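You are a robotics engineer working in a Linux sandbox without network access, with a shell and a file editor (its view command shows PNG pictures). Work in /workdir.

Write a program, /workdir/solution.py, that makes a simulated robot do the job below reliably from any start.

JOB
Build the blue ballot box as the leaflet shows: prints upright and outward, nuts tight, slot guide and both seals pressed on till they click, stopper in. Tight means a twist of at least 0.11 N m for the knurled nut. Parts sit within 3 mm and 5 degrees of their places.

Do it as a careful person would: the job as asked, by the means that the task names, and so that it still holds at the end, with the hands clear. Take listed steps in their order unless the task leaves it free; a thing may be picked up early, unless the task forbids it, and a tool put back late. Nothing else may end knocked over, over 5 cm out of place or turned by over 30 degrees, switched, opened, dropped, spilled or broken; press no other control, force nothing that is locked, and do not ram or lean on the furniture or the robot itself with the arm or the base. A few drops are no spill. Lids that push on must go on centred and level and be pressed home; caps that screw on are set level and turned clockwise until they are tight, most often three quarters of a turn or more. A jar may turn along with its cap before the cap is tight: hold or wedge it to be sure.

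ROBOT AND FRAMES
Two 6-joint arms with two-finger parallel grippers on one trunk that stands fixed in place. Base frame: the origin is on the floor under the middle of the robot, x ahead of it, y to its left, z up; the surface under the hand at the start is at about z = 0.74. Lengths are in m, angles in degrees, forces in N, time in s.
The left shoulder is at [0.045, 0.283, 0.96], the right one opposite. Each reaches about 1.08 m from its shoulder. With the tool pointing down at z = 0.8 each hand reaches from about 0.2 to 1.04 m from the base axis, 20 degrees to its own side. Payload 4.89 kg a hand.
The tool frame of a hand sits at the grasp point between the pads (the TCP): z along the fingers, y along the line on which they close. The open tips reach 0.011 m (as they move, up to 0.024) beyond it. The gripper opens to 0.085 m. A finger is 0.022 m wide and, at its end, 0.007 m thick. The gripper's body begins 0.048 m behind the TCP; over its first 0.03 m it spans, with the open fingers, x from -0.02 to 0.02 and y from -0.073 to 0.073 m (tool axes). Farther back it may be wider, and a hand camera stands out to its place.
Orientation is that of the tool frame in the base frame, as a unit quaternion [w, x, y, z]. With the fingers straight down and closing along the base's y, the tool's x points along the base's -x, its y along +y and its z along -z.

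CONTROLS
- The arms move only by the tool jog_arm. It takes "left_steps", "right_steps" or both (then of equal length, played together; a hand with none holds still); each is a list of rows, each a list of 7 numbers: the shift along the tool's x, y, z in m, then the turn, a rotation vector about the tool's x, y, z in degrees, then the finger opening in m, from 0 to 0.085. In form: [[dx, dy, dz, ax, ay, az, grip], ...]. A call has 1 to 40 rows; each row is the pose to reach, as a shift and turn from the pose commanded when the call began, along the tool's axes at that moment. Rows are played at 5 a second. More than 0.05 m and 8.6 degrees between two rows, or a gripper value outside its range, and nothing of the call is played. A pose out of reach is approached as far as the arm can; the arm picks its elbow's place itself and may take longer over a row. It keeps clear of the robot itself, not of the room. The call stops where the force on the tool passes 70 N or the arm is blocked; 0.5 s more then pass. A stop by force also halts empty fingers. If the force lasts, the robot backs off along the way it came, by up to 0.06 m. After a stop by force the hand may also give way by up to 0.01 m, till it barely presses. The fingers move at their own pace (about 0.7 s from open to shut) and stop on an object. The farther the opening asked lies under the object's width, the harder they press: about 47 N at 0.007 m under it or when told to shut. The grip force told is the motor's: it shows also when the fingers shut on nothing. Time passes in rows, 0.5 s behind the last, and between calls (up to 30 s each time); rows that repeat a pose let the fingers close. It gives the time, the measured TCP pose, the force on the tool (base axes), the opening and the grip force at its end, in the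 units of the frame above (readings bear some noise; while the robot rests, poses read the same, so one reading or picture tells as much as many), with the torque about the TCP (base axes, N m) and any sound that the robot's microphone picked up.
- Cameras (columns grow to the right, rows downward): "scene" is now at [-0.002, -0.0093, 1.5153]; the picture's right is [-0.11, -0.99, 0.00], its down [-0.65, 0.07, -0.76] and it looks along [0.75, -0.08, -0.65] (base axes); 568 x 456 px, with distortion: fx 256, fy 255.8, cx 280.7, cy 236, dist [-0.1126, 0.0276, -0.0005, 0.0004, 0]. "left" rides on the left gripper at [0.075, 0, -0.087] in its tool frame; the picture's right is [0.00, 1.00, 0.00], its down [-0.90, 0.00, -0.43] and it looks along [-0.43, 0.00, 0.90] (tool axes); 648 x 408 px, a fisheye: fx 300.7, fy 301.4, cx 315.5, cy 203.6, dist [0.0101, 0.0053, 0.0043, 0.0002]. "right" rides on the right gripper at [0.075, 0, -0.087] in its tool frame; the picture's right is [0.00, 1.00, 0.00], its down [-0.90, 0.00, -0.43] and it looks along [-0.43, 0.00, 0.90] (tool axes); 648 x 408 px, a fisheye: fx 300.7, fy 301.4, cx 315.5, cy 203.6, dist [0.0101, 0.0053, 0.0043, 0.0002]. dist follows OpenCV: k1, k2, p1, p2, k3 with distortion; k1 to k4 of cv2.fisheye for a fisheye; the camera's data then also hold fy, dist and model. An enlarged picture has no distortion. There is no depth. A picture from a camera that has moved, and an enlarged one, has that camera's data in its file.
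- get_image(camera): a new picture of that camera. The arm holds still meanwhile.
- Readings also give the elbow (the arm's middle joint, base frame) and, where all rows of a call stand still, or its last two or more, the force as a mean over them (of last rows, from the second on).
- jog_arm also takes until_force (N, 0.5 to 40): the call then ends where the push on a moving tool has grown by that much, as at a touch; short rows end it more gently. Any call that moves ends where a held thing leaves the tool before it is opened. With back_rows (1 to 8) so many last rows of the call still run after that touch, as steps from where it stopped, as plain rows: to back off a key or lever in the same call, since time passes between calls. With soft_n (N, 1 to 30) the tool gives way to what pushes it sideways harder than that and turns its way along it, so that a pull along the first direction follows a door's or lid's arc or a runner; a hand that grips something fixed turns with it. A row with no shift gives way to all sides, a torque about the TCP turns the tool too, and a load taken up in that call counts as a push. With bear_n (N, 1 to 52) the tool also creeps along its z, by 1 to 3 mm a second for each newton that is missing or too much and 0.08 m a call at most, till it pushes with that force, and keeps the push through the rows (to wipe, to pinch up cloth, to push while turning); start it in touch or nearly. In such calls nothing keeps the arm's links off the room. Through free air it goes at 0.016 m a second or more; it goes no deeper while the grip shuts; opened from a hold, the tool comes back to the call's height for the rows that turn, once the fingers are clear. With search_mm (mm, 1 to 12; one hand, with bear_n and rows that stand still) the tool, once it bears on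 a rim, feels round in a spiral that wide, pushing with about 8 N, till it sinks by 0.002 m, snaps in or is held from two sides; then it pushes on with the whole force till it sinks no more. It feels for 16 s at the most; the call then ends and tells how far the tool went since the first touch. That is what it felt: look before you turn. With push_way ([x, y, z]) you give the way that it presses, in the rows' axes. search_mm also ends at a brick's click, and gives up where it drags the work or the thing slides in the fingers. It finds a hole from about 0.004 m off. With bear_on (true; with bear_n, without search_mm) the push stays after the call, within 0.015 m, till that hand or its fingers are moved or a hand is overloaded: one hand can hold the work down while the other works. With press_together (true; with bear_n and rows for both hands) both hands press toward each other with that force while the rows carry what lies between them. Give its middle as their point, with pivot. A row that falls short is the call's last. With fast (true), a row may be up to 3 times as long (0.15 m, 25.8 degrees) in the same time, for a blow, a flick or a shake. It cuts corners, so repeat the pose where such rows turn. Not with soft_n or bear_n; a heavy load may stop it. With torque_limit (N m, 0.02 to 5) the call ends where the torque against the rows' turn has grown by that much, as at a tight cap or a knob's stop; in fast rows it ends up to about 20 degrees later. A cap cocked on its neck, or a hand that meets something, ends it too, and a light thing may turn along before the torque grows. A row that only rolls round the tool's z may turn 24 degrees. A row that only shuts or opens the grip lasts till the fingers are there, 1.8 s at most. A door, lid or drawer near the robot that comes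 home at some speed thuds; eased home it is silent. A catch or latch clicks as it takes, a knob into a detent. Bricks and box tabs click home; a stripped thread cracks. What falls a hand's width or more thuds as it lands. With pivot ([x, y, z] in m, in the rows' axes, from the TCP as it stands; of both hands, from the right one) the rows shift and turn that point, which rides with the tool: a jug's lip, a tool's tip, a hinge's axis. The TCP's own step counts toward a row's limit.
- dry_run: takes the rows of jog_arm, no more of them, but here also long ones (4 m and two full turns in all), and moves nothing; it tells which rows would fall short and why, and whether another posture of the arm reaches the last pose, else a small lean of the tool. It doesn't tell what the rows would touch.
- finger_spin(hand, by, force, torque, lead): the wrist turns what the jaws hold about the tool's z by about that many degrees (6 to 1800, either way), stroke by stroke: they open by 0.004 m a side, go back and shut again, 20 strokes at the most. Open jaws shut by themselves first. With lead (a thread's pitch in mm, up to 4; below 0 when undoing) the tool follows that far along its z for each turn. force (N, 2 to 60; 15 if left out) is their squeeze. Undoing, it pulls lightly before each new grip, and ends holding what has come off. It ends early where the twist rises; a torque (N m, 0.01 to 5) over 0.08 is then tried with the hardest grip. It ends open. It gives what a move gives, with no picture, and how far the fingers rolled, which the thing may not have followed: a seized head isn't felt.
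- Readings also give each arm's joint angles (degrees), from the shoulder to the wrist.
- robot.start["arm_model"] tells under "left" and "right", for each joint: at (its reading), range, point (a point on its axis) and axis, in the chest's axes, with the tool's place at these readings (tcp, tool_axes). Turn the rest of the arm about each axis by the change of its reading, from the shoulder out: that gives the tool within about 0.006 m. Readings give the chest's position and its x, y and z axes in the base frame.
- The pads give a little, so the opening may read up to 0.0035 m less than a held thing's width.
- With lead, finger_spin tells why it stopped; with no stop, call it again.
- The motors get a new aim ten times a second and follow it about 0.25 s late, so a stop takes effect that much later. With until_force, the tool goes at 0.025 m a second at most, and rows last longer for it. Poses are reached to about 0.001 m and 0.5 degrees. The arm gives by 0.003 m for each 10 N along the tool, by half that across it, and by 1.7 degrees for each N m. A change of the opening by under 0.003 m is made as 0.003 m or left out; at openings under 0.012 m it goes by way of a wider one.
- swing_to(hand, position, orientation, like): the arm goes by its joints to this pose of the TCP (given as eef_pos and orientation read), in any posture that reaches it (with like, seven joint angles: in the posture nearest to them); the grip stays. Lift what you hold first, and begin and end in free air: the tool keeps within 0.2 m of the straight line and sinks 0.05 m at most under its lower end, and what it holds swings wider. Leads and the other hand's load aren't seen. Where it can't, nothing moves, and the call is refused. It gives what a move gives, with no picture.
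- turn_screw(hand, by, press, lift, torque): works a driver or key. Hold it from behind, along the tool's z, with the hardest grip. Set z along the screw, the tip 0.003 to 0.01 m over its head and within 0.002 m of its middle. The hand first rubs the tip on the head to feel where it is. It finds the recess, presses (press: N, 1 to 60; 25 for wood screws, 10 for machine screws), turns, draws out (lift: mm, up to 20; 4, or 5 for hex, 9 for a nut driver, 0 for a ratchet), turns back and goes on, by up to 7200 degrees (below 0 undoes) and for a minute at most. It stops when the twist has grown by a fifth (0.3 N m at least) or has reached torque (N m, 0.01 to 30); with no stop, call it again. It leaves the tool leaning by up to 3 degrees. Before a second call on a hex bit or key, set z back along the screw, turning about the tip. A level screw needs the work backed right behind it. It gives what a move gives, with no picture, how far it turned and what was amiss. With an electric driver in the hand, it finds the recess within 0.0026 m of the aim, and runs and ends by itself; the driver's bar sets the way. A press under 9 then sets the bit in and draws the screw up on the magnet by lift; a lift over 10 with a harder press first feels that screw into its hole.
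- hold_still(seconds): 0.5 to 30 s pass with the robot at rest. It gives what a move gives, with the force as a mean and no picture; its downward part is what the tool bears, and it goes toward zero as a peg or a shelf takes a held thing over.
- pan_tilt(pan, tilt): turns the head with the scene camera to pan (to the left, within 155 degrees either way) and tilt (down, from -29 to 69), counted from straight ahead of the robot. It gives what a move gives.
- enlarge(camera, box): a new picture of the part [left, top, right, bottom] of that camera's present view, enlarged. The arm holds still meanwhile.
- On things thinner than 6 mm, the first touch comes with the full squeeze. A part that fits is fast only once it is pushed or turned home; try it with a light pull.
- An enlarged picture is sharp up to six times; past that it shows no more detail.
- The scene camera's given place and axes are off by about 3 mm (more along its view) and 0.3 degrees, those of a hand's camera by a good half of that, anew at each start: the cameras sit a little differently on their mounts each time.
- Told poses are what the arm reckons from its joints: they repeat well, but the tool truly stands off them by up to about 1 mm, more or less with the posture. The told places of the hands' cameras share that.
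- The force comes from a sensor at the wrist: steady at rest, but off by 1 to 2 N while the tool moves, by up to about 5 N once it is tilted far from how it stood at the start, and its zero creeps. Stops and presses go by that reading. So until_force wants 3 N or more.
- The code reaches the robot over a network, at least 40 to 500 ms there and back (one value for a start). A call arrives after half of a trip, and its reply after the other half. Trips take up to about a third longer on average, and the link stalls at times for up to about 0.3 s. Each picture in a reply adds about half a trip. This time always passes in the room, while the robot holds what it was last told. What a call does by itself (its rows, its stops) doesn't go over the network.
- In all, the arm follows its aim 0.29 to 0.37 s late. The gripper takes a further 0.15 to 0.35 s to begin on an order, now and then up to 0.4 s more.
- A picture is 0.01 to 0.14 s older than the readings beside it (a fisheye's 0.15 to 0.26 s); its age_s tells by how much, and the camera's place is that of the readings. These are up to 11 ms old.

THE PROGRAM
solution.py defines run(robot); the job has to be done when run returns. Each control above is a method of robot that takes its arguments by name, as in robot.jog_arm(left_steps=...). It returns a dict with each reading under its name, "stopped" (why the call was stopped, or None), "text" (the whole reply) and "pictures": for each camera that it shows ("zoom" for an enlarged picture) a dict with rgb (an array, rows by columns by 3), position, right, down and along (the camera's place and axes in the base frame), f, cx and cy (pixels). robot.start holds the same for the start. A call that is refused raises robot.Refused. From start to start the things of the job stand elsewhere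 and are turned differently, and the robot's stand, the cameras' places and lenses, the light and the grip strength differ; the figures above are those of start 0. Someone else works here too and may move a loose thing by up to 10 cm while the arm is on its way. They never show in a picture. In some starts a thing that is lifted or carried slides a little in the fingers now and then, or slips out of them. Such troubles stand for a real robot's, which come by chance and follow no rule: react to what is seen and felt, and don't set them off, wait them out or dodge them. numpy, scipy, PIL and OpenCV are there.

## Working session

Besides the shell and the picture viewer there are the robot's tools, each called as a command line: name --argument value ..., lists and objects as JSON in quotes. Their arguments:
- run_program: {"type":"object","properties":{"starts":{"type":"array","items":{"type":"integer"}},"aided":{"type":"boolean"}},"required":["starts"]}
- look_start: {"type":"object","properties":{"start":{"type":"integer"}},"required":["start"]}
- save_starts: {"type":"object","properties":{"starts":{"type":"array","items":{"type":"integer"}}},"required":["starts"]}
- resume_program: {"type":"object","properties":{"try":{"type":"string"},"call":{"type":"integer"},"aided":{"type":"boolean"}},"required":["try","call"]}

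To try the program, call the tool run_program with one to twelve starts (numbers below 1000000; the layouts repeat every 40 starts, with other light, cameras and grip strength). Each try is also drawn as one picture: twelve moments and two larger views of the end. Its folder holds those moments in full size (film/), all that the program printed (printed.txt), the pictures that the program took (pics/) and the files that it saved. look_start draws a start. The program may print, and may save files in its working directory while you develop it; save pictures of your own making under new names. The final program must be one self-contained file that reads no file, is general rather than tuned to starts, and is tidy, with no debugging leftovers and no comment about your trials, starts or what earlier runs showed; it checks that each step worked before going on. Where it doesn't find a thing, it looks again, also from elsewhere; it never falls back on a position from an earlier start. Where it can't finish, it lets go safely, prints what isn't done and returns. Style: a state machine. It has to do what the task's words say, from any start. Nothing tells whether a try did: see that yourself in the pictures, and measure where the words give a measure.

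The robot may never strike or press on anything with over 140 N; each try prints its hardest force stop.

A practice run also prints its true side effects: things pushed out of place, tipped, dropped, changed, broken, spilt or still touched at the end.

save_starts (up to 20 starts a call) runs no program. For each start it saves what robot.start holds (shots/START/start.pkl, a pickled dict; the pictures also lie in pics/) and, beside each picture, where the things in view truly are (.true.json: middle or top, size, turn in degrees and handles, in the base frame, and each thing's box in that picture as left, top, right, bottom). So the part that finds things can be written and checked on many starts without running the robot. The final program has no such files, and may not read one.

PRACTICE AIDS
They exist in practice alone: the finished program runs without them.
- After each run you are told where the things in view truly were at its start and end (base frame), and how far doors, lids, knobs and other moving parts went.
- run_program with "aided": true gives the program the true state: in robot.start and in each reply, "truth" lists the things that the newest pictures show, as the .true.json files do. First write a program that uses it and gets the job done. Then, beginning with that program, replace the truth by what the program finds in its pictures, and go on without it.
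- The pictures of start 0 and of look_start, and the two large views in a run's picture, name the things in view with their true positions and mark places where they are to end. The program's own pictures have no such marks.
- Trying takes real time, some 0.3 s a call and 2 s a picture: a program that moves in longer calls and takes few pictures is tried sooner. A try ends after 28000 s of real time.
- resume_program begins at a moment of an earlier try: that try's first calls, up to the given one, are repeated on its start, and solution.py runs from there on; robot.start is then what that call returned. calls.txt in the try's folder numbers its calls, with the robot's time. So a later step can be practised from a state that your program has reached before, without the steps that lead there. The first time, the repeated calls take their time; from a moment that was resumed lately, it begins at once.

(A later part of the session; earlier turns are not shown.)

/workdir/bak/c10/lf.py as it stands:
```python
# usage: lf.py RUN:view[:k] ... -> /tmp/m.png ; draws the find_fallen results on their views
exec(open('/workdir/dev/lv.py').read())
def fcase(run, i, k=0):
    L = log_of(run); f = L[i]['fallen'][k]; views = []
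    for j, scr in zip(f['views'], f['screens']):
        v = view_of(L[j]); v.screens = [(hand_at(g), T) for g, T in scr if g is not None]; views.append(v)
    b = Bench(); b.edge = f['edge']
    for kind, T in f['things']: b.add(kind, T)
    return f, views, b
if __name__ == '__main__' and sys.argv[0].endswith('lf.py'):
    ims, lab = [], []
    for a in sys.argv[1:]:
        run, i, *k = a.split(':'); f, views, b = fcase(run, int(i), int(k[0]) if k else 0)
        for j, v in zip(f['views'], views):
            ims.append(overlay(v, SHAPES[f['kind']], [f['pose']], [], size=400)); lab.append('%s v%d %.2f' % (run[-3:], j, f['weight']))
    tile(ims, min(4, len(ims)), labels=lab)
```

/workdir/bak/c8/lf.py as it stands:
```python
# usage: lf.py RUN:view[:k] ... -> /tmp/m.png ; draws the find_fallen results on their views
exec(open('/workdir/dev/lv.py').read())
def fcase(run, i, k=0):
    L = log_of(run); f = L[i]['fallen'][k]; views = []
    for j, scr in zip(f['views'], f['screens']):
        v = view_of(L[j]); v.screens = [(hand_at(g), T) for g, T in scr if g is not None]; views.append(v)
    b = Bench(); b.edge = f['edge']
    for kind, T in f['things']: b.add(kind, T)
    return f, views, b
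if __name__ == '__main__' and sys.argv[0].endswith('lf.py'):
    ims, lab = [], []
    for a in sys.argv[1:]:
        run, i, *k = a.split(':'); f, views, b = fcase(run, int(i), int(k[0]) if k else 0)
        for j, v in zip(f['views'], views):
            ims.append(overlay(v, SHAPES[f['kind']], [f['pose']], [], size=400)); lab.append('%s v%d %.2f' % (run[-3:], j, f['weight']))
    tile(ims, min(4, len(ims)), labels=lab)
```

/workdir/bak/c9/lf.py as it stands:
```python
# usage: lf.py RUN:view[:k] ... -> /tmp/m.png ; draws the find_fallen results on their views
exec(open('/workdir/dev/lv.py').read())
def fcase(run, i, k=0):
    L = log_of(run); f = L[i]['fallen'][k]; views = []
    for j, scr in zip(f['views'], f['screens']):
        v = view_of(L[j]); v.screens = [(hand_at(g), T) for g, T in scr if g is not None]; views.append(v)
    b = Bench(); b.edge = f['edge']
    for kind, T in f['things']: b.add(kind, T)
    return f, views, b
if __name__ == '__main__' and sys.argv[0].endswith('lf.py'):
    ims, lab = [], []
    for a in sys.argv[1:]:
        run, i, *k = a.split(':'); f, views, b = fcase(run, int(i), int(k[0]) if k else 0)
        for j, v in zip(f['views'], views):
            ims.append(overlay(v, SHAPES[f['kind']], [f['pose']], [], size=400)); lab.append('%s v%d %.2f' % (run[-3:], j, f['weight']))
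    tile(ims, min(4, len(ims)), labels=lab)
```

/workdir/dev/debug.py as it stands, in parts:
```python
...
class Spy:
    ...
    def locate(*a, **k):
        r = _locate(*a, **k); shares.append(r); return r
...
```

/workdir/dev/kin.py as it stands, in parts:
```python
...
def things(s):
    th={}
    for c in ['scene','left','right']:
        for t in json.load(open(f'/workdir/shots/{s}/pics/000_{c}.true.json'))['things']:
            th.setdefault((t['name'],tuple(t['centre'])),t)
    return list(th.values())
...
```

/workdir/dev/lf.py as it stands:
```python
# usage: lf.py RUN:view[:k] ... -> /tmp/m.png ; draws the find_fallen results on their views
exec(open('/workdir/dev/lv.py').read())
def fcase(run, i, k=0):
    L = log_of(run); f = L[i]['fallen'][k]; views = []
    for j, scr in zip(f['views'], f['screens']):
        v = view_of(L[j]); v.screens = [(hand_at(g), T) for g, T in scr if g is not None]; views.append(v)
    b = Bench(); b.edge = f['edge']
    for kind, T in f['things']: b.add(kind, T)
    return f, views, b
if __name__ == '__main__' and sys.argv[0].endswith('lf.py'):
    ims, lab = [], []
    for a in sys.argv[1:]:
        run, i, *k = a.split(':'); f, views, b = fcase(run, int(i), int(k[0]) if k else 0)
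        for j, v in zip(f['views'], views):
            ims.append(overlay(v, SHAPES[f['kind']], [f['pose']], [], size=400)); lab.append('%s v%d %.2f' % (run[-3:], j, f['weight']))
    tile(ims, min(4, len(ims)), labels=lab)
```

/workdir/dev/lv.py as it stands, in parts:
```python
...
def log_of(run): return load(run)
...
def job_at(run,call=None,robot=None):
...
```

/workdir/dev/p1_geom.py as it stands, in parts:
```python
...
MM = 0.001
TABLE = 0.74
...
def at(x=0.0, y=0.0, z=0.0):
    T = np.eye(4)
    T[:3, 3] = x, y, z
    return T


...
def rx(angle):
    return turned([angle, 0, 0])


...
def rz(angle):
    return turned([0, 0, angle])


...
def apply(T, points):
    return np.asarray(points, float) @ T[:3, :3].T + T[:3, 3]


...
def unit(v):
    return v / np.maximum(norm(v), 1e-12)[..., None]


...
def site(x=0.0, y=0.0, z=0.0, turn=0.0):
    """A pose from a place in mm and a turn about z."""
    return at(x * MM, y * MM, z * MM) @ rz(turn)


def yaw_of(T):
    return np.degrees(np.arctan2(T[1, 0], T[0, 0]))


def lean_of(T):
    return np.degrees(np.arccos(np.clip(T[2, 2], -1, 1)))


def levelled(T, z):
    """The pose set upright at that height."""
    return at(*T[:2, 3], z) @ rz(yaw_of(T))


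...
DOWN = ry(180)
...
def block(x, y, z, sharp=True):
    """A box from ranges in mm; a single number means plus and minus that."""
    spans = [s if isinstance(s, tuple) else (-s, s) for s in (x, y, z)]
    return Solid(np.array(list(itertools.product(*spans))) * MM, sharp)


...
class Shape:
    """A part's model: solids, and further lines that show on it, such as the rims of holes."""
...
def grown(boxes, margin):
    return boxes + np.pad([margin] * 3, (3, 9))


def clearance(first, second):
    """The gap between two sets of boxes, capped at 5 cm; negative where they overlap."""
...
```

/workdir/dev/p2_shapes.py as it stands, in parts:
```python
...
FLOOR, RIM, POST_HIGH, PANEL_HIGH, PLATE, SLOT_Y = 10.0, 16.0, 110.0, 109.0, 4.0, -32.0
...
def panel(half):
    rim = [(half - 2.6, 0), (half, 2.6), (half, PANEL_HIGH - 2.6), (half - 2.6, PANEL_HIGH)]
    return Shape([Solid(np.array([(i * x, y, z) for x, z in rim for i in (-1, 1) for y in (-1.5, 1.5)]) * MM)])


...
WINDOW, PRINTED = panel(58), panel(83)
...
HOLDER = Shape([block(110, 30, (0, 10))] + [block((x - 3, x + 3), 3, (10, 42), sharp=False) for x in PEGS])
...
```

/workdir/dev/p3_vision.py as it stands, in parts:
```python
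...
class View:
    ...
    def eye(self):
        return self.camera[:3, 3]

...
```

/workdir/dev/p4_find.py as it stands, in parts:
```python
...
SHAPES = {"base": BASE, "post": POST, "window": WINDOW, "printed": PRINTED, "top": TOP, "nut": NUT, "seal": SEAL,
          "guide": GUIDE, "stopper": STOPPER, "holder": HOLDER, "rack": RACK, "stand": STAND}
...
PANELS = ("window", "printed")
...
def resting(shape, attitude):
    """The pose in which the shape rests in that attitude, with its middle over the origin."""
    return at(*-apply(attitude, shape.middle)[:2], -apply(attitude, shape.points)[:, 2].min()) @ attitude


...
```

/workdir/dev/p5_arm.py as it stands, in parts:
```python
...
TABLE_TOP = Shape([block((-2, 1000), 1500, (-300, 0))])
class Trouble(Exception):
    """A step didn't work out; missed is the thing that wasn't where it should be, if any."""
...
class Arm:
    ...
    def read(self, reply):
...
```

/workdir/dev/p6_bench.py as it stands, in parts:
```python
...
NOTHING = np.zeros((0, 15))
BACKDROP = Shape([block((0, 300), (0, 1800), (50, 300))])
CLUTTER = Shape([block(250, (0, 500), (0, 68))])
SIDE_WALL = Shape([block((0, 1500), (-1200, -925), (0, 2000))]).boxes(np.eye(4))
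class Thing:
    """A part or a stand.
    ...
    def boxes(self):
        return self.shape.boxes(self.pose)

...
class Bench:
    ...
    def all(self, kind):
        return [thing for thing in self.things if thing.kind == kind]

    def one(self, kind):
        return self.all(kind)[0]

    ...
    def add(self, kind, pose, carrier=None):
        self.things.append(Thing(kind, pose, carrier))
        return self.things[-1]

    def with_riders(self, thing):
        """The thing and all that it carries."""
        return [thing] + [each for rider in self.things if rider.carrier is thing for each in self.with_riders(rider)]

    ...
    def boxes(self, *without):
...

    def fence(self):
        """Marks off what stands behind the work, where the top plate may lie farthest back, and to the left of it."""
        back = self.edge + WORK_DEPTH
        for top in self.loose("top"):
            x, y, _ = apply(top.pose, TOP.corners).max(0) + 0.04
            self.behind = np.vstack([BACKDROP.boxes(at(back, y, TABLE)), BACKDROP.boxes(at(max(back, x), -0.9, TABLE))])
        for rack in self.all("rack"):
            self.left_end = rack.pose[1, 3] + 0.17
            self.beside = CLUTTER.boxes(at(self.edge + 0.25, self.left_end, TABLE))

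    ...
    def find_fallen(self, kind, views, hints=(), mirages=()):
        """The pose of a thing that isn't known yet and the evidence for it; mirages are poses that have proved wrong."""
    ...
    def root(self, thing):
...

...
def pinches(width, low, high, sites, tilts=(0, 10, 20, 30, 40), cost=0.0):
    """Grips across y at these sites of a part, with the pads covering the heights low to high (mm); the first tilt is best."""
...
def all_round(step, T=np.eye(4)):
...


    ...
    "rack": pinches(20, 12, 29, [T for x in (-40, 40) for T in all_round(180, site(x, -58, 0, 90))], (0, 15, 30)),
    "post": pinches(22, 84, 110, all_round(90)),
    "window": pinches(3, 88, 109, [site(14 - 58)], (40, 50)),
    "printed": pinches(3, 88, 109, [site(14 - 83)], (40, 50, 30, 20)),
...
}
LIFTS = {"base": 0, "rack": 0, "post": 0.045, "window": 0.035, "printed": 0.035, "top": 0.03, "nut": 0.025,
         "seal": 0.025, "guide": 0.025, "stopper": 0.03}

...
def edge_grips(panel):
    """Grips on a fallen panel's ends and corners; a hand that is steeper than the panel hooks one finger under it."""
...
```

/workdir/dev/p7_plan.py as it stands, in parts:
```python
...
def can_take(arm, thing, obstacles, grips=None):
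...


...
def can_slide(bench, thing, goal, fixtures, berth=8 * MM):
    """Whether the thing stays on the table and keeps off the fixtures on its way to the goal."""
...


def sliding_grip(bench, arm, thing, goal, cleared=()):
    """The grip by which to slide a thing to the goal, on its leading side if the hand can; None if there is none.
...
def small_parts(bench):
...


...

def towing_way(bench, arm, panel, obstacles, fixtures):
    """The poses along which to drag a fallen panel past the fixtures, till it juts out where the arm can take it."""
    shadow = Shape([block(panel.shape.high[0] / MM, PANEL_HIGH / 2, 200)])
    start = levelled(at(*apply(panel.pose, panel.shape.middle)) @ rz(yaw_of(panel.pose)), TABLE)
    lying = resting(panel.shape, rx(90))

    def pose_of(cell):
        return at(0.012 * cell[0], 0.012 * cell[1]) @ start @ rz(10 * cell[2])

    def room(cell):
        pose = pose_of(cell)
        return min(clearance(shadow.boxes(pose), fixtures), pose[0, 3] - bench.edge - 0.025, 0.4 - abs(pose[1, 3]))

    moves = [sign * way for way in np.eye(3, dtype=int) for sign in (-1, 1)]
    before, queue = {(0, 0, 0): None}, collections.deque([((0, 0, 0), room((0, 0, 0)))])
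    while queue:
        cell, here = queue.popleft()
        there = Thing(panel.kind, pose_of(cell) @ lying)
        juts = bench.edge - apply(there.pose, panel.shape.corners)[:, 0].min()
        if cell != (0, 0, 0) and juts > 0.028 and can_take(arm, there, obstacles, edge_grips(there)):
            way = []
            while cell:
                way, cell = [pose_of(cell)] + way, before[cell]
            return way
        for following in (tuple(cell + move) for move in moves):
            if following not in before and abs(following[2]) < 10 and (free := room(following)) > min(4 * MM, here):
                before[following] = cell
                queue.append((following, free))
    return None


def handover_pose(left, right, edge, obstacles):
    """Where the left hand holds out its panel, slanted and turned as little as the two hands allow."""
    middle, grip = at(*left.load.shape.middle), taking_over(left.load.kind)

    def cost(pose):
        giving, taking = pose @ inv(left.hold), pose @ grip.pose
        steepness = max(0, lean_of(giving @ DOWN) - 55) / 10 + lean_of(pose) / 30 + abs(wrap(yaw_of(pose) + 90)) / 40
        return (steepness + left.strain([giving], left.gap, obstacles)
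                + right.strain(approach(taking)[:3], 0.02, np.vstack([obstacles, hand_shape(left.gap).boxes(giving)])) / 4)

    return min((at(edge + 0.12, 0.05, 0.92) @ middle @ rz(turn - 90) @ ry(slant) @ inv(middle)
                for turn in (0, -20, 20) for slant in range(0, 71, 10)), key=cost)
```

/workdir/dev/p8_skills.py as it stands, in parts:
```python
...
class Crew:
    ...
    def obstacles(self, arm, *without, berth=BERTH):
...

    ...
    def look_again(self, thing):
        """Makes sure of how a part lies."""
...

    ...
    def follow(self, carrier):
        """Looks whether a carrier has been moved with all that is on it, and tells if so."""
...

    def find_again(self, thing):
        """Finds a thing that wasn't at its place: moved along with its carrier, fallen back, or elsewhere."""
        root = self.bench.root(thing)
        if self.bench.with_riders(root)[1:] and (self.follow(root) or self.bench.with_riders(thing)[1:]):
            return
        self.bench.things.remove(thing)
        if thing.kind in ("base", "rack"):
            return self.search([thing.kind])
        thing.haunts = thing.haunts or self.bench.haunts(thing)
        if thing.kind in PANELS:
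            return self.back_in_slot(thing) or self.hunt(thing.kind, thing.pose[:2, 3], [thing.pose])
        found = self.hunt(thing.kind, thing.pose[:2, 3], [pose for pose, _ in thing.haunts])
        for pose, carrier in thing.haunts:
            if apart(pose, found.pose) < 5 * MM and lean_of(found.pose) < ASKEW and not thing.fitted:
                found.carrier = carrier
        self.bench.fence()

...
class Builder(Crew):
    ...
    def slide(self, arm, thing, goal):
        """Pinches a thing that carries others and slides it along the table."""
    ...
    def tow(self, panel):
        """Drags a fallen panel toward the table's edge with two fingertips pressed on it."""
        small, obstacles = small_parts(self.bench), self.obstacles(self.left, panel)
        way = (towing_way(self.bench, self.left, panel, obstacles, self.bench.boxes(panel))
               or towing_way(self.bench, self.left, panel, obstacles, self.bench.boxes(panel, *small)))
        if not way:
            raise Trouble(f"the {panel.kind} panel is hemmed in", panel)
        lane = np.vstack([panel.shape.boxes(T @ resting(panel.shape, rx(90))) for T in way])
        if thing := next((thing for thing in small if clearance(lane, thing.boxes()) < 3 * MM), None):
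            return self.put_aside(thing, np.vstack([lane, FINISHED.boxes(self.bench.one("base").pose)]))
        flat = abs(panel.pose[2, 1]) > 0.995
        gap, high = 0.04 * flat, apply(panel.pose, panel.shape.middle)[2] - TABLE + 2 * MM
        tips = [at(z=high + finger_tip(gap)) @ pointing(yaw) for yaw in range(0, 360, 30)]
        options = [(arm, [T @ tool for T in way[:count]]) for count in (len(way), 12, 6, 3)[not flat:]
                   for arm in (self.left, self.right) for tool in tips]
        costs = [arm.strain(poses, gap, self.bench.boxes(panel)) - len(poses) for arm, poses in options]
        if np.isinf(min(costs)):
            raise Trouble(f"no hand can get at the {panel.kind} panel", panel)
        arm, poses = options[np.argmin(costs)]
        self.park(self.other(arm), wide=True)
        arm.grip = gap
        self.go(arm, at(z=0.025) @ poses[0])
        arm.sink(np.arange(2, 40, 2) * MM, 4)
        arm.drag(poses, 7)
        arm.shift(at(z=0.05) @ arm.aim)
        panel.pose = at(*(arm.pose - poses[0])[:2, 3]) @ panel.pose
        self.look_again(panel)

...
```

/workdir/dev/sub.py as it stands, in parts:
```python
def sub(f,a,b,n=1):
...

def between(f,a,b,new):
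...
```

View /tmp/m.png

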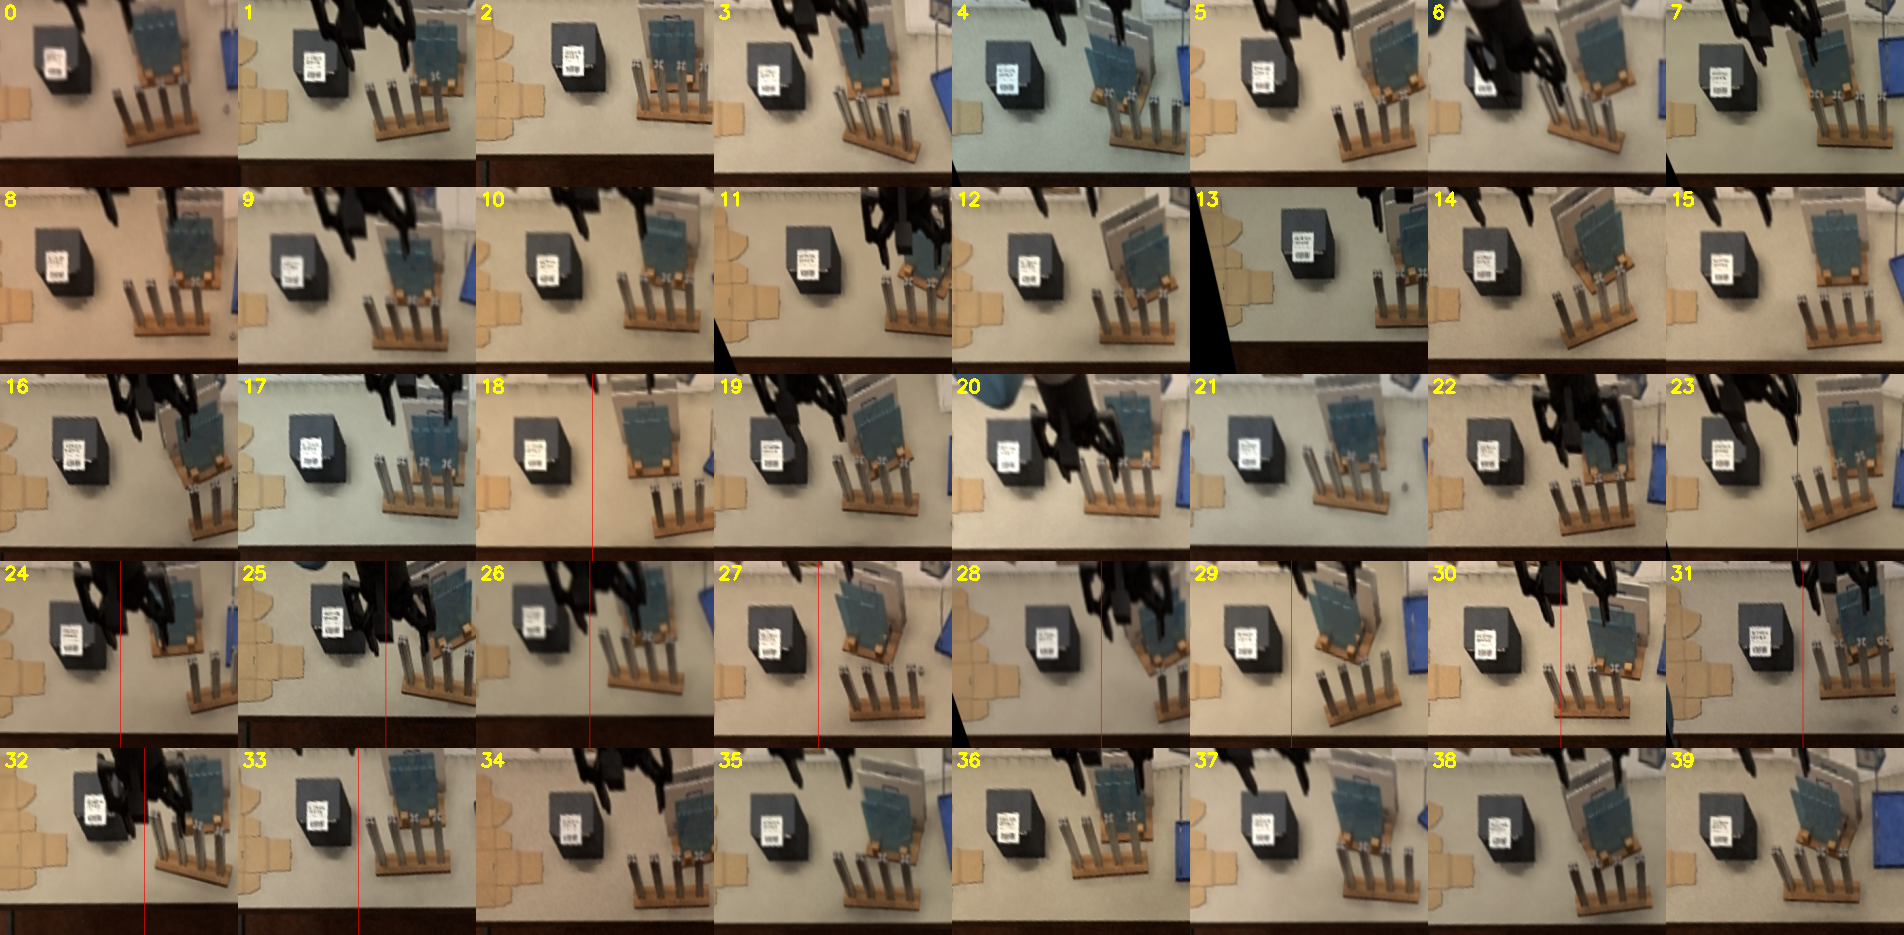

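```bash
cd /workdir && export OMP_NUM_THREADS=1 && cat > dev/towstat.py <<'EOF'
import sys,glob,random,time; part=int(sys.argv[1]); sys.argv=['x']; exec(open('/workdir/dev/lf.py').read())
runs={}
for d in sorted(glob.glob('/workdir/runs/03[456]_*')+glob.glob('/workdir/runs/042_*')): runs[int(d.split('start')[1])%40]=d.split('/')[-1]
NOTCH=Shape([block((175,500),(0,500),(0,68)),block((0,175),(150,500),(0,68))])
OLD=Shape([block((0,500),(0,500),(0,68))])
for s in sorted(runs)[part::2]:
    rng=random.Random(s)
    n=next((int(l.split()[0]) for l in open(f'/workdir/runs/{runs[s]}/trace.txt') if '== PANELS' in l),None)
    if n is None: continue
    job=job_at(runs[s],n); B=job.builder; b=job.bench; b.beside=b.behind=NOTHING; b.fence()
    B.left.table=B.right.table=TABLE_TOP.boxes(at(b.edge,0,TABLE)); B.right.pose=at(0.32,-0.65,1.05)@DOWN
    for kind in ('window','window','printed'):
        sh=SHAPES[kind]
        for _ in range(2000):
            T=at(rng.uniform(b.edge+0.04,b.edge+0.25),rng.uniform(0,0.25),TABLE)@rz(rng.uniform(0,180))@resting(sh,rx(90))
            if clearance(grown(sh.boxes(T),0)*([1]*4+[60]+[1]*10),b.boxes(*small_parts(b)))>-0.02: break
        else: continue
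        p=b.add(kind,T); out=[]; t=time.time()
        for fence,g in ((OLD,0),(NOTCH,0),(NOTCH,-0.01)):
            b.beside=fence.boxes(at(b.edge,b.left_end,TABLE))
            ok=any(out) or bool(towing_way(b,B.left,p,B.obstacles(B.left,p),grown(b.boxes(p,*small_parts(b)),g))); out.append(int(ok))
        b.things.remove(p); print(s,kind,out,np.round(apply(T,sh.middle)[:2],3),round(time.time()-t),flush=True)
EOF
(timeout 560 python3 dev/towstat.py 0 > /tmp/a0.txt 2>&1 & timeout 560 python3 dev/towstat.py 1 > /tmp/a1.txt 2>&1; wait); cat /tmp/a0.txt /tmp/a1.txt | awk '{print $2,$3,$4,$5}' | sort | uniq -c; grep -h "0, 0, 0" /tmp/a0.txt /tmp/a1.txt | head -30
```

```text
     13 printed [0, 0, 0]
      3 printed [0, 0, 1]
      3 printed [0, 1, 1]
     20 printed [1, 1, 1]
     35 window [0, 0, 0]
     13 window [0, 0, 1]
      6 window [0, 1, 1]
     26 window [1, 1, 1]
0 window [0, 0, 0] [0.797 0.177] 0
0 window [0, 0, 0] [0.806 0.096] 0
0 printed [0, 0, 0] [0.852 0.047] 1
8 window [0, 0, 0] [0.83  0.211] 0
8 window [0, 0, 0] [0.756 0.196] 0
8 printed [0, 0, 0] [0.788 0.199] 0
10 window [0, 0, 0] [0.823 0.192] 0
12 window [0, 0, 0] [0.738 0.203] 0
12 window [0, 0, 0] [0.768 0.2  ] 0
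12 printed [0, 0, 0] [0.734 0.221] 0
14 window [0, 0, 0] [0.803 0.022] 0
20 window [0, 0, 0] [0.801 0.232] 0
20 window [0, 0, 0] [0.822 0.232] 0
22 window [0, 0, 0] [0.757 0.233] 0
22 window [0, 0, 0] [0.752 0.249] 0
22 printed [0, 0, 0] [0.76  0.246] 0
24 printed [0, 0, 0] [0.788 0.231] 0
26 printed [0, 0, 0] [0.825 0.016] 0
30 window [0, 0, 0] [0.751 0.219] 0
30 printed [0, 0, 0] [0.778 0.213] 0
32 window [0, 0, 0] [0.846 0.178] 0
34 window [0, 0, 0] [0.734 0.122] 0
34 printed [0, 0, 0] [0.718 0.23 ] 0
38 window [0, 0, 0] [0.742 0.001] 0
3 window [0, 0, 0] [0.695 0.008] 0
3 window [0, 0, 0] [0.764 0.075] 0
3 printed [0, 0, 0] [0.76  0.039] 0
5 window [0, 0, 0] [0.753 0.166] 0
5 window [0, 0, 0] [0.775 0.158] 0
5 printed [0, 0, 0] [0.722 0.213] 0
```

```bash
cd /workdir && export OMP_NUM_THREADS=1 && sed -n 28,62p dev/p2_shapes.py && grep -n "def grown" -A6 dev/p1_geom.py && grep -n "def extents" -A4 dev/p1_geom.py && python3 - <<'EOF'
exec(open('/workdir/dev/sub.py').read())
between('p7_plan.py','def towing_way(','def handover_pose(','''def towing_way(bench, arm, panel, obstacles, fixtures):
    """The poses along which to drag a fallen panel past the fixtures, till it juts out where the arm can take it.

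    It may go on riding over a low slab that it lies on, but can't climb that again.
    """
    shadow = Shape([block(panel.shape.high[0] / MM, PANEL_HIGH / 2, 200)])
    start = levelled(at(*apply(panel.pose, panel.shape.middle)) @ rz(yaw_of(panel.pose)), TABLE)
    lying = resting(panel.shape, rx(90))
    under = np.array([box[2] < TABLE + 9 * MM and clearance(shadow.boxes(start), box[None]) < 0 for box in fixtures])

    def pose_of(cell):
        return at(0.012 * cell[0], 0.012 * cell[1]) @ start @ rz(10 * cell[2])

    def room(cell):
        pose = pose_of(cell)
        gaps = [clearance(shadow.boxes(pose), boxes) for boxes in (fixtures[~under], *fixtures[under, None])]
        return np.array([min(gaps[0], pose[0, 3] - bench.edge - 0.025, 0.45 - abs(pose[1, 3])), *np.maximum(gaps[1:], -MM)])

    moves = [sign * way for way in np.eye(3, dtype=int) for sign in (-1, 1)]
    before, queue = {(0, 0, 0): None}, collections.deque([((0, 0, 0), room((0, 0, 0)))])
    while queue:
        cell, here = queue.popleft()
        there = Thing(panel.kind, pose_of(cell) @ lying)
        juts = bench.edge - apply(there.pose, panel.shape.corners)[:, 0].min()
        if cell != (0, 0, 0) and juts > 0.028 and can_take(arm, there, obstacles, edge_grips(there)):
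            way = []
            while cell:
                way, cell = [pose_of(cell)] + way, before[cell]
            return way
        for following in (tuple(cell + move) for move in moves):
            if following not in before and abs(following[2]) < 10 and all((free := room(following)) >= np.minimum(4 * MM, here)):
                before[following] = cell
                queue.append((following, free))
    return None


''')
EOF
grep -n "def handover_pose" dev/p7_plan.py; cat dev/sub.py
```

```text
    bar = apply(at(0, 14 * MM, 34.8 * MM) @ ry(90), lathe([(4.5, -32), (4.5, 32)], sides=16).points)
    return [Solid(bar)] + [lathe([(4.5, PLATE), (4.5, 30)], x, 14, sides=16) for x in (-40, 40)]


RODS = [rod(k, RIM) for k in range(4)]
WALLS = [wall for s in (-1, 1) for wall in (block((101.7 * s, 105.6 * s), 80.6, (0, RIM)),
                                            block(105.6, (76.7 * s, 80.6 * s), (0, RIM)))]
BASE = Shape([block(105.6, 80.6, (0, RIM))] + RODS, [rectangle(101.7, 76.7, RIM)],
             [block(105.6, 80.6, (0, FLOOR))] + WALLS + RODS)
FINISHED = Shape([block(111, 86, (0, 162))])
POST = Shape([post_block(i, j) for i, j in SIGNS] + [lathe([(6, 0), (6, POST_HIGH)])],
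             [circle(3, 0), circle(3, POST_HIGH)], [block(11, 11, (0, POST_HIGH))])
WINDOW, PRINTED = panel(58), panel(83)
TOP = Shape([block(105.5, 80.5, (0, PLATE))] + handle(),
            [circle(3.15, PLATE, x, y) for x, y in CORNERS] + [rectangle(51.2, (SLOT_Y - 8, SLOT_Y + 8), PLATE)],
            [block(105.5, 80.5, (0, PLATE)), block(45, (9, 19), (PLATE, 39.5))])
NUT = Shape([lathe([(9.75, 4.45), (9.75, 13.3), (9.05, 14.05)]), lathe([(7.05, 0), (7.05, 4.45)])],
            [circle(3.2, 0), circle(2.85, 14.05)])
KNURLED = Shape(NUT.solids, NUT.lines + list(np.stack([circle(9.8, z, sides=16)[1:] for z in (5.2, 13)], 1)))
SEAL = Shape([lathe([(8, 0), (8, 15.05), (6, 17.1)])], [circle(2.9, 0)])
GUIDE = Shape([block(55, 14, (7, 19)), block(50.3, 7.4, (0, 7))], [rectangle(45, 4, 19)])
STOPPER = Shape([block(50, 9, (10, 13.2)), block(16.8, 5.8, (13.2, 28), sharp=False), block(44.2, 3.5, (0, 10))])
HOLDER = Shape([block(110, 30, (0, 10))] + [block((x - 3, x + 3), 3, (10, 42), sharp=False) for x in PEGS])
RACK = Shape([block(75, 75, (0, 8)), block((30, 50), 75, (8, 29)), block((-50, -30), 75, (8, 29))])
STAND = Shape([block(55, 20, (0, 5)), block(54, 12, (5, 17))], [rectangle(46, 4.3, 17)])


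def finger_tip(gap):
    """How far the tips reach beyond the grasp point at that opening."""
    return -0.0323 + np.sqrt(0.05715 ** 2 - (gap / 2 - 0.005) ** 2)


def pad_outlines(gap):
    """The edges of both pads that stand out against the table in the hand's own picture."""
    y, z = gap / 2 / MM, finger_tip(gap) / MM
205:def grown(boxes, margin):
206-    return boxes + np.pad([margin] * 3, (3, 9))
207-
208-
209-def clearance(first, second):
210-    """The gap between two sets of boxes, capped at 5 cm; negative where they overlap."""
211-    if not len(first) or not len(second):
200:def extents(boxes):
201-    """How far boxes reach from their middles along the base frame's axes."""
202-    return np.abs(boxes[:, 6:].reshape(-1, 3, 3) * boxes[:, 3:6, None]).sum(1)
203-
204-
260:def handover_pose(left, right, edge, obstacles):
def sub(f,a,b,n=1):
    f='/workdir/dev/'+f; s=open(f).read(); assert s.count(a)>=1,(f,a); assert n==0 or s.count(a)==1,('many',f,a); open(f,'w').write(s.replace(a,b))

def between(f,a,b,new):
    p='/workdir/dev/'+f; s=open(p).read(); i=s.index(a); j=s.index(b,i) if b else len(s); open(p,'w').write(s[:i]+new+s[j:])
```

```bash
cd /workdir && export OMP_NUM_THREADS=1 && python3 - <<'EOF'
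exec(open('/workdir/dev/sub.py').read())
sub('p7_plan.py','''    under = np.array([box[2] < TABLE + 9 * MM and clearance(shadow.boxes(start), box[None]) < 0 for box in fixtures])
''','''    under = np.array([clearance(shadow.boxes(start), box[None]) < 0 for box in fixtures])
    least = np.where(fixtures[under, 2] < TABLE + 9 * MM, -MM, -np.inf)
''')
sub('p7_plan.py','*np.maximum(gaps[1:], -MM)])','*np.maximum(gaps[1:], least)])')
sub('towstat.py','''if clearance(grown(sh.boxes(T),0)*([1]*4+[60]+[1]*10),b.boxes(*small_parts(b)))>-0.02: break''','''fx=b.boxes(*small_parts(b))
            if clearance(sh.boxes(T)*([1]*4+[60]+[1]*10),fx[fx[:,2]>TABLE+0.009])>0: break''')
EOF
(timeout 560 python3 dev/towstat.py 0 > /tmp/a0.txt 2>&1 & timeout 560 python3 dev/towstat.py 1 > /tmp/a1.txt 2>&1; wait); cat /tmp/a0.txt /tmp/a1.txt | awk '{print $2,$3,$4,$5}' | sort | uniq -c; grep -h "0, 0, 0" /tmp/a0.txt /tmp/a1.txt | head -30
```

```text
      2 printed [0, 0, 0]
      6 printed [0, 0, 1]
      3 printed [0, 1, 1]
     27 printed [1, 1, 1]
      9 window [0, 0, 0]
     14 window [0, 0, 1]
      5 window [0, 1, 1]
     50 window [1, 1, 1]
14 window [0, 0, 0] [0.803 0.022] 0
20 window [0, 0, 0] [0.739 0.003] 1
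34 window [0, 0, 0] [0.744 0.11 ] 0
38 window [0, 0, 0] [0.72  0.014] 0
5 window [0, 0, 0] [0.775 0.158] 0
5 printed [0, 0, 0] [0.733 0.143] 0
7 window [0, 0, 0] [0.771 0.015] 0
19 window [0, 0, 0] [0.798 0.031] 0
39 window [0, 0, 0] [0.739 0.075] 1
39 window [0, 0, 0] [0.728 0.064] 1
39 printed [0, 0, 0] [0.726 0.014] 0
```

```bash
cd /workdir && export OMP_NUM_THREADS=1 && python3 - <<'EOF'
exec(open('/workdir/dev/sub.py').read())
sub('p6_bench.py','CLUTTER = Shape([block(250, (0, 500), (0, 68))])','CLUTTER = Shape([block((175, 500), (0, 500), (0, 68)), block((0, 175), (150, 500), (0, 68))])')
sub('p6_bench.py','CLUTTER.boxes(at(self.edge + 0.25, self.left_end, TABLE))','CLUTTER.boxes(at(self.edge, self.left_end, TABLE))')
sub('p6_bench.py','''    "post": pinches(22, 84, 110, all_round(90)),
''','''    "holder": pinches(60, 2.5, 10, [T for x in (-98, -56, 0, 56, 98) for T in all_round(180, site(x))], (0,)),
    "post": pinches(22, 84, 110, all_round(90)),
''')
sub('p6_bench.py','''LIFTS = {"base": 0, "rack": 0, "post": 0.045, "window": 0.035, "printed": 0.035, "top": 0.03, "nut": 0.025,
         "seal": 0.025, "guide": 0.025, "stopper": 0.03}''','''LIFTS = {"base": 0, "rack": 0, "holder": 0, "post": 0.045, "window": 0.035, "printed": 0.035, "top": 0.03,
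         "nut": 0.025, "seal": 0.025, "guide": 0.025, "stopper": 0.03}''')
sub('p7_plan.py','''def handover_pose(''','''def holder_place(bench, arm, panel):
    """Where to slide the empty post holder, a little way off, so that a fallen panel can be dragged past it; or None."""
    holder = bench.one("holder")
    others = bench.boxes(holder, panel, *small_parts(bench))
    for turn, heading in itertools.product((0, 20, -20), range(0, 360, 30)):
        pose = holder.pose @ holder.origin @ rz(heading) @ at(0.036) @ rz(turn - heading)
        fixtures = np.vstack([others, HOLDER.boxes(pose)])
        if (all(can_slide(bench, holder, pose, boxes, 3 * MM) for boxes in (bench.boxes(holder, panel), panel.boxes()))
                and towing_way(bench, arm, panel, fixtures, fixtures) and sliding_grip(bench, arm, holder, pose)):
            return pose
    return None


def handover_pose(''')
between('towstat.py','        for fence,g in','        b.things.remove(p)','''        out=[int(bool(towing_way(b,B.left,p,B.obstacles(B.left,p),b.boxes(p,*small_parts(b)))))]
        out.append(int(out[0] or holder_place(b,B.left,p) is not None))
        out.append(int(out[1] or bool(towing_way(b,B.left,p,B.obstacles(B.left,p),grown(b.boxes(p,*small_parts(b)),-0.01)))))
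''')
sub('towstat.py',"        p=b.add(kind,T);","        if clearance(sh.boxes(T),b.one('holder').boxes())<0: T=at(z=0.0095)@T\n        p=b.add(kind,T);")
EOF
(timeout 560 python3 dev/towstat.py 0 > /tmp/a0.txt 2>&1 & timeout 560 python3 dev/towstat.py 1 > /tmp/a1.txt 2>&1; wait); cat /tmp/a0.txt /tmp/a1.txt | awk '{print $2,$3,$4,$5}' | sort | uniq -c; grep -h "\[0, 0" /tmp/a0.txt /tmp/a1.txt | head -30
```

```text
      1 printed [0, 0, 0]
      2 printed [0, 0, 1]
      5 printed [0, 1, 1]
     31 printed [1, 1, 1]
      6 window [0, 0, 0]
      1 window [0, 0, 1]
     11 window [0, 1, 1]
     62 window [1, 1, 1]
8 window [0, 0, 0] [0.752 0.184] 0
20 window [0, 0, 0] [0.739 0.003] 4
30 printed [0, 0, 1] [0.725 0.002] 0
38 window [0, 0, 0] [0.72  0.014] 0
7 window [0, 0, 0] [0.771 0.015] 0
9 window [0, 0, 1] [0.718 0.23 ] 0
29 printed [0, 0, 1] [0.808 0.061] 2
39 window [0, 0, 0] [0.739 0.075] 5
39 window [0, 0, 0] [0.728 0.064] 3
39 printed [0, 0, 0] [0.726 0.014] 1
```

```bash
cd /workdir && export OMP_NUM_THREADS=1 && python3 - <<'EOF'
exec(open('/workdir/dev/sub.py').read())
sub('p8_skills.py','''        if not way:
            raise Trouble(f"the {panel.kind} panel is hemmed in", panel)
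''','''        if not way:
            if (goal := holder_place(self.bench, self.left, panel)) is None:
                raise Trouble(f"the {panel.kind} panel is hemmed in", panel)
            self.slide(self.left, self.bench.one("holder"), goal)
            return self.look_again(panel)
''')
sub('p8_skills.py','''        root = self.bench.root(thing)
        if self.bench.with_riders(root)[1:] and (self.follow(root) or self.bench.with_riders(thing)[1:]):
            return
''','''        carries = thing.kind == "holder" or self.bench.with_riders(thing)[1:]
        if (carries or thing.carrier) and (self.follow(self.bench.root(thing)) or carries):
            return
''')
EOF
sed -n 95,242p dev/p3_vision.py
```

```text
    return out


def sample(image, uv):
    """The image's values at pixel places given as rows by columns by 2."""
    batches = np.split(uv.astype(np.float32), range(30000, len(uv), 30000))
    return np.concatenate([cv2.remap(image, batch[..., 0], batch[..., 1], cv2.INTER_LINEAR) for batch in batches])


def outline(view, shape, pose, screens, spacing=5.0):
    """Points and directions along the shape's visible edges, in its own frame."""
    eye = apply(inv(pose), view.eye)
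    pieces = [s.edges(eye) for s in shape.solids if s.sharp] + [(line[:-1], line[1:]) for line in shape.lines]
    a, b = (np.vstack(p) for p in zip(*pieces))
    length = norm(view.project(apply(pose, a)) - view.project(apply(pose, b))).clip(0, 3000)
    ends = np.cumsum(length)
    marks = np.arange(spacing / 2, ends[-1], spacing)
    k = np.searchsorted(ends, marks)
    points = b[k] - (b - a)[k] * ((ends[k] - marks) / length[k])[:, None]
    ways = unit(b - a)[k]
    keep = view.inside(view.project(apply(pose, points)), 4)
    points, ways = points[keep], ways[keep]
    placed = apply(pose, points)
    keep = ~hidden(placed, view.eye, [(shape, pose)], -0.05 * MM)
    keep &= ~hidden(placed, view.eye, view.screens + list(screens), 0.7 * MM)
    return points[keep], ways[keep]


def across(view, pose, points, ways):
    """Pixel places of edge points, and the directions across the edges there."""
    uv = view.project(apply(pose, points))
    along = unit(view.project(apply(pose, points + ways * 1e-4)) - uv)
    return uv, along[:, ::-1] * [1, -1]


def edge_offsets(view, uv, normals, reach):
    """How far along each normal the likeliest edge lies; nan where there is none."""
    steps = np.arange(-np.ceil(reach) - 2, np.ceil(reach) + 2.1, 0.5)
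    line = uv[:, None] + normals[:, None] * steps[:, None]
    side = (normals[:, ::-1] * [1, -1])[:, None]
    profile = sum(sample(view.smooth, line + side * k) for k in (-2, -1, 0, 1, 2)) / 5
    slope = norm(profile[:, 4:] - profile[:, :-4]) / 2
    slope[~view.inside(line[:, 2:-2], 3) | (sample(view.heeded, line[:, 2:-2]) < 0.5)] = 0
    before, here, after = slope[:, :-2], slope[:, 1:-1], slope[:, 2:]
    steps = steps[3:-3]
    peak = (here >= before) & (here > after) & (here > view.faint) & (before * after > 0)
    merit = peak * np.sqrt(here) * np.exp(-(steps / reach) ** 2)
    rows, k = np.arange(len(uv)), merit.argmax(1)
    bend = (before - 2 * here + after)[rows, k]
    fine = 0.25 * (before - after)[rows, k] / np.minimum(bend, -1e-6)
    return np.where(peak[rows, k], steps[k] + fine, np.nan)


def refine(views, shape, pose, spread, screens=(), reach=6.0, prior=None):
    """Fits the shape's pose to the edges; also gives the share of its edges that were seen.

    spread tells how far the pose may be from the prior, along and about the shape's axes.
    """
    prior = pose if prior is None else prior
    spread = np.asarray(spread, float)
    probes = np.array([nudge(s) for s in np.diag([1e-5] * 3 + [5e-3] * 3)])
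    share, expected = 0.0, sum(len(outline(view, shape, prior, screens)[0]) for view in views)
    for span in (reach, reach, 0.7 * reach, 0.5 * reach, 2.5, 2.0, 2.0):
        span = max(span, 2.0)
        found, total = [], 0
        for view in views:
            points, ways = outline(view, shape, pose, screens)
            if len(points):
                uv, normals = across(view, pose, points, ways)
                offset = edge_offsets(view, uv, normals, span)
                ok = np.isfinite(offset)
                found.append((view, points[ok], normals[ok], uv[ok] + normals[ok] * offset[ok, None]))
                total += len(points)
        if sum(len(f[1]) for f in found) < 8:
            return pose, 0.0

        def misses(T):
            return np.concatenate([((v.project(apply(T, p)) - goal) * n).sum(1) for v, p, n, goal in found])

        for _ in range(3):
            miss = misses(pose)
            slope = np.stack([(misses(pose @ P) - miss) for P in probes], 1) / ([1e-5] * 3 + [5e-3] * 3)
            weight = 1 / (1 + (miss / (0.3 * span)) ** 2) ** 2 * min(1.0, 150 / len(miss))
            off = inv(prior) @ pose
            drift = np.concatenate([off[:3, 3], rotvec_of(off)]) / spread
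            J = slope * spread
            step = np.linalg.solve(J.T @ (J * weight[:, None]) + np.eye(6), -J.T @ (weight * miss) - drift)
            pose = pose @ nudge(step * spread)
        share = float((np.abs(misses(pose)) < 1.0).sum()) / max(total, 0.8 * expected, 30)
    return pose, share


def rank(view, shape, poses, screens, blur, count=250):
    """Scores poses that are much like the middle one by how well the edges follow the shape at so many points."""
    points, ways = outline(view, shape, poses[len(poses) // 2], screens)
    if not len(points):
        return np.zeros(len(poses))
    pick = np.linspace(0, len(points) - 1, min(len(points), count)).astype(int)
    points, ways = points[pick], ways[pick]
    turn, shift = poses[:, :3, :3].transpose(0, 2, 1), poses[:, None, :3, 3]
    uv = view.project(points @ turn + shift)
    u, v = np.moveaxis(unit(view.project((points + ways * 1e-4) @ turn + shift) - uv), -1, 0)
    field = sample(view.edge_field(blur), uv)
    return (field[..., 0] * (v * v - u * u) - field[..., 1] * 2 * u * v).mean(1)


def likeliest(view, shape, pose, spread, screens, tries):
    """The best places on a grid within twice the spread of that pose, and its pitch in pixels."""
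    points = outline(view, shape, pose, screens)[0]
    if not len(points):
        return [], 0.0
    uv = view.project(apply(pose, points))
    travel = np.array([np.percentile(norm(view.project(apply(pose @ nudge(2 * s), points)) - uv), 80)
                       for s in np.diag(spread)])
    pitch = 2.5
    while np.prod(2 * np.round(travel / pitch) + 1) > 5000:
        pitch *= 1.1
    counts = np.round(travel / pitch).astype(int)
    cells = np.array(list(itertools.product(*[range(-n, n + 1) for n in counts])))
    poses = pose @ nudges(cells * 2 * spread / np.maximum(counts, 1))
    score = rank(view, shape, poses, screens, pitch / 2)
    best = []
    while len(best) < tries and np.isfinite(score.max()):
        best.append(poses[score.argmax()])
        score[np.abs(cells - cells[score.argmax()]).max(1) < 2] = -np.inf
    return best, pitch


def anneal(views, shape, pose, spread, blur):
    """Searches at random round the pose, narrowing round by round on what agrees best with all the views."""
    random, middle, best = np.random.default_rng(0), at(*shape.middle), pose[None]
    for scale in 0.72 ** np.arange(8):
        steps = nudges(random.normal(size=(1000, 6)) * spread * scale)
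        poses = np.insert(best[random.integers(len(best), size=1000)] @ middle @ steps @ inv(middle), 500, best[0], 0)
        scores = sum(rank(view, shape, poses, (), blur * max(scale, 0.3), 100) for view in views)
        best = poses[np.argsort(-scores)[:30]]
    return best[0]


def locate(views, shape, pose, spread, screens=(), tries=4):
    """Searches for the shape within twice the spread of that pose, and fits it."""
    spread = np.asarray(spread, float)
    best = pose, 0.0
    for free in (np.ones(6), [1, 1, 0, 0, 0, 0], [1, 0, 1, 0, 0, 0]):
        starts, pitch = likeliest(views[0], shape, best[0], spread * free, screens, tries)
        fits = [refine(views, shape, T, spread, screens, 1.2 * pitch, pose) for T in starts]
        best, tries = max([best] + fits, key=lambda fit: fit[1]), 1
    return best
```

```bash
cd /workdir && for s in 5000 5003 5006 5009 5012 5015 5021 5033; do echo "== $s"; grep -E "DROPPED|hunt ->|tow |TROUBLE" runs/044_start$s/trace.txt | cut -c1-100; done
```

```text
== 5000
 105  271.2 TROUBLE the post has left the fingers | check_load < arrive < travel < _dropping_travel 
 134  386.4   hunt -> 0.8277 -0.0109 0.7405 yaw 7.81 lean 0.11
 192  534.8 DROPPED window row 1 of 9 0.8297 0.1110 0.8515 yaw -86.72 lean 4.97
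 194  538.0 TROUBLE the window has left the fingers | check_load < _dropping_travel < go < present <
 213  612.6   hunt -> 0.7742 0.1813 0.7563 yaw -157.41 lean 87.20
== 5003
 134  350.9 TROUBLE the window has left the fingers | check_load < arrive < shift < lift < pick < _a
 184  500.5 DROPPED printed row 4 of 10 0.7370 0.0687 0.8999 yaw -88.78 lean 0.15
 186  503.9 TROUBLE the printed has left the fingers | check_load < _dropping_travel < go < present 
 198  547.8   hunt -> 0.7511 0.1061 0.7472 yaw -90.20 lean 74.97
== 5006
 181  408.3 DROPPED printed row 2 of 9 0.7742 0.0815 0.8720 yaw -81.77 lean 0.85
 183  411.1 TROUBLE the printed has left the fingers | check_load < _dropping_travel < go < present 
 201  474.6   hunt -> 0.6849 0.0953 0.7596 yaw -82.74 lean 89.97
== 5009
 156  353.4 DROPPED window row 2 of 8 0.7306 0.0627 0.8930 yaw -90.00 lean 0.19
 158  356.2 TROUBLE the window has left the fingers | check_load < _dropping_travel < go < present <
 177  426.1   hunt -> 0.7643 0.0738 0.7750 yaw 59.68 lean 102.86
== 5012
  36   90.6 TROUBLE the post has left the fingers | check_load < sink < insert < fit < fit_next < st
  57  189.9   hunt -> 0.6492 -0.0691 0.7498 yaw -8.98 lean 0.02
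 146  412.1 DROPPED window row 1 of 8 0.7549 0.0625 0.8639 yaw -79.57 lean 1.27
 148  415.2 TROUBLE the window has left the fingers | check_load < _dropping_travel < go < present <
 168  493.0   hunt -> 0.7720 0.0583 0.7650 yaw 107.89 lean 92.88
 173  519.0 TROUBLE the window has been moved | update < stand_by < take_up < pass_panel < fetch < f
== 5015
 170  404.4 DROPPED printed row 5 of 10 0.7122 0.0507 0.9192 yaw -90.15 lean 0.30
 172  407.4 TROUBLE the printed has left the fingers | check_load < _dropping_travel < go < present 
 184  449.7   hunt -> 0.7635 0.1097 0.7420 yaw -84.51 lean 72.15
== 5021
  70  164.7 TROUBLE the post has left the fingers | check_load < arrive < shift < lift < pick < _arm
  82  199.1   hunt -> 0.7226 0.1510 0.7500 yaw -9.66 lean 0.45
 180  422.1 DROPPED window row 1 of 9 0.7862 0.1037 0.8516 yaw -86.16 lean 0.34
 182  425.1 TROUBLE the window has left the fingers | check_load < _dropping_travel < go < present <
 202  502.2   hunt -> 0.8004 0.1045 0.7425 yaw -92.79 lean 69.25
 212  541.9 TROUBLE the window has left the fingers | check_load < arrive < travel < _dropping_trave
 228  619.1   hunt -> 0.8340 0.0604 0.7679 yaw -69.70 lean 93.84
== 5033
 209  497.6 DROPPED printed row 3 of 11 0.8493 0.0802 0.8688 yaw -86.68 lean 0.66
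 211  500.6 TROUBLE the printed has left the fingers | check_load < _dropping_travel < go < present 
 231  577.4   hunt -> 0.8765 0.1673 0.7731 yaw -84.36 lean 101.84
```

```bash
cd /workdir && export OMP_NUM_THREADS=1 && cat > /tmp/t4.py <<'EOF'
import sys,time; sys.argv=['x']; exec(open('/workdir/dev/lf.py').read())
def show(T): return '%.4f %.4f %.4f yaw %.2f lean %.2f' % (*apply(T,PRINTED.middle), yaw_of(T), lean_of(T))
run='044_start5024'
for first,i in ((52,53),(52,56),(71,72),(81,82)):
    eye=log_of(run)[first]['camera'][:3,3]
    f,views,b=fcase(run,i); pose=f['hints'][0]
    print('hint',show(pose))
    for ds in ((),(0.025,),(0.015,0.03)):
        t=time.time()
        T,w=b.find_fallen('printed',views,[pose]+[at(*unit(eye-apply(pose,PRINTED.middle))*d)@pose for d in ds])
        print(i,ds,show(T),round(w,2),round(time.time()-t))
    true=at(0.811,0.124,0.817)@rz(-83)@rx(24)@at(*-PRINTED.middle)
    T,s=locate(views,PRINTED,true,[3*MM,3*MM,3*MM,4,4,2],()); print(' true',show(T),s)
    T,w=b.find_fallen('printed',views,[T]); print('   ',show(T),w)
EOF
python3 /tmp/t4.py
```

```text
hint 0.7716 0.1223 0.7936 yaw -85.21 lean 15.30
53 () 0.8420 0.1155 0.7420 yaw -84.81 lean 94.29 0.06 16
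53 (0.025,) 0.7785 0.1262 0.8162 yaw -84.67 lean 9.62 0.05 16
53 (0.015, 0.03) 0.8420 0.1155 0.7420 yaw -84.81 lean 94.29 0.06 16
 true 0.8108 0.1254 0.8187 yaw -85.04 lean 24.76 0.847682119205298
    0.8108 0.1255 0.8188 yaw -85.06 lean 24.73 0.22261439307556788
hint 0.8194 0.1385 0.7910 yaw -84.51 lean 23.08
56 () 0.8347 0.1155 0.7459 yaw 94.79 lean 86.46 0.08 15
56 (0.025,) 0.8111 0.1246 0.8178 yaw -85.03 lean 25.02 0.28 16
56 (0.015, 0.03) 0.8111 0.1246 0.8178 yaw -85.03 lean 25.02 0.28 17
 true 0.8111 0.1248 0.8189 yaw -85.04 lean 24.85 0.7734042553191489
    0.8111 0.1246 0.8178 yaw -85.03 lean 25.02 0.2806078624635617
hint 0.7999 0.1258 0.7897 yaw -84.17 lean 9.60
72 () 0.7874 0.1316 0.7929 yaw -85.02 lean 0.36 0.26 16
72 (0.025,) 0.8111 0.1246 0.8180 yaw -85.04 lean 24.96 0.29 17
72 (0.015, 0.03) 0.7874 0.1316 0.7929 yaw -85.02 lean 0.36 0.26 19
 true 0.8112 0.1247 0.8167 yaw -85.02 lean 25.01 0.5113974231912785
    0.8111 0.1246 0.8180 yaw -85.04 lean 24.96 0.29221345501081836
hint 0.7916 0.1156 0.7936 yaw -82.98 lean 4.09
82 () 0.7876 0.1196 0.7941 yaw -83.60 lean 1.31 0.19 17
82 (0.025,) 0.7876 0.1196 0.7941 yaw -83.60 lean 1.31 0.19 18
82 (0.015, 0.03) 0.7876 0.1196 0.7941 yaw -83.60 lean 1.31 0.19 19
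 true 0.8110 0.1233 0.8170 yaw -83.49 lean 26.06 0.9420289855072463
    0.8110 0.1232 0.8171 yaw -83.49 lean 26.04 0.32791317978340556
```

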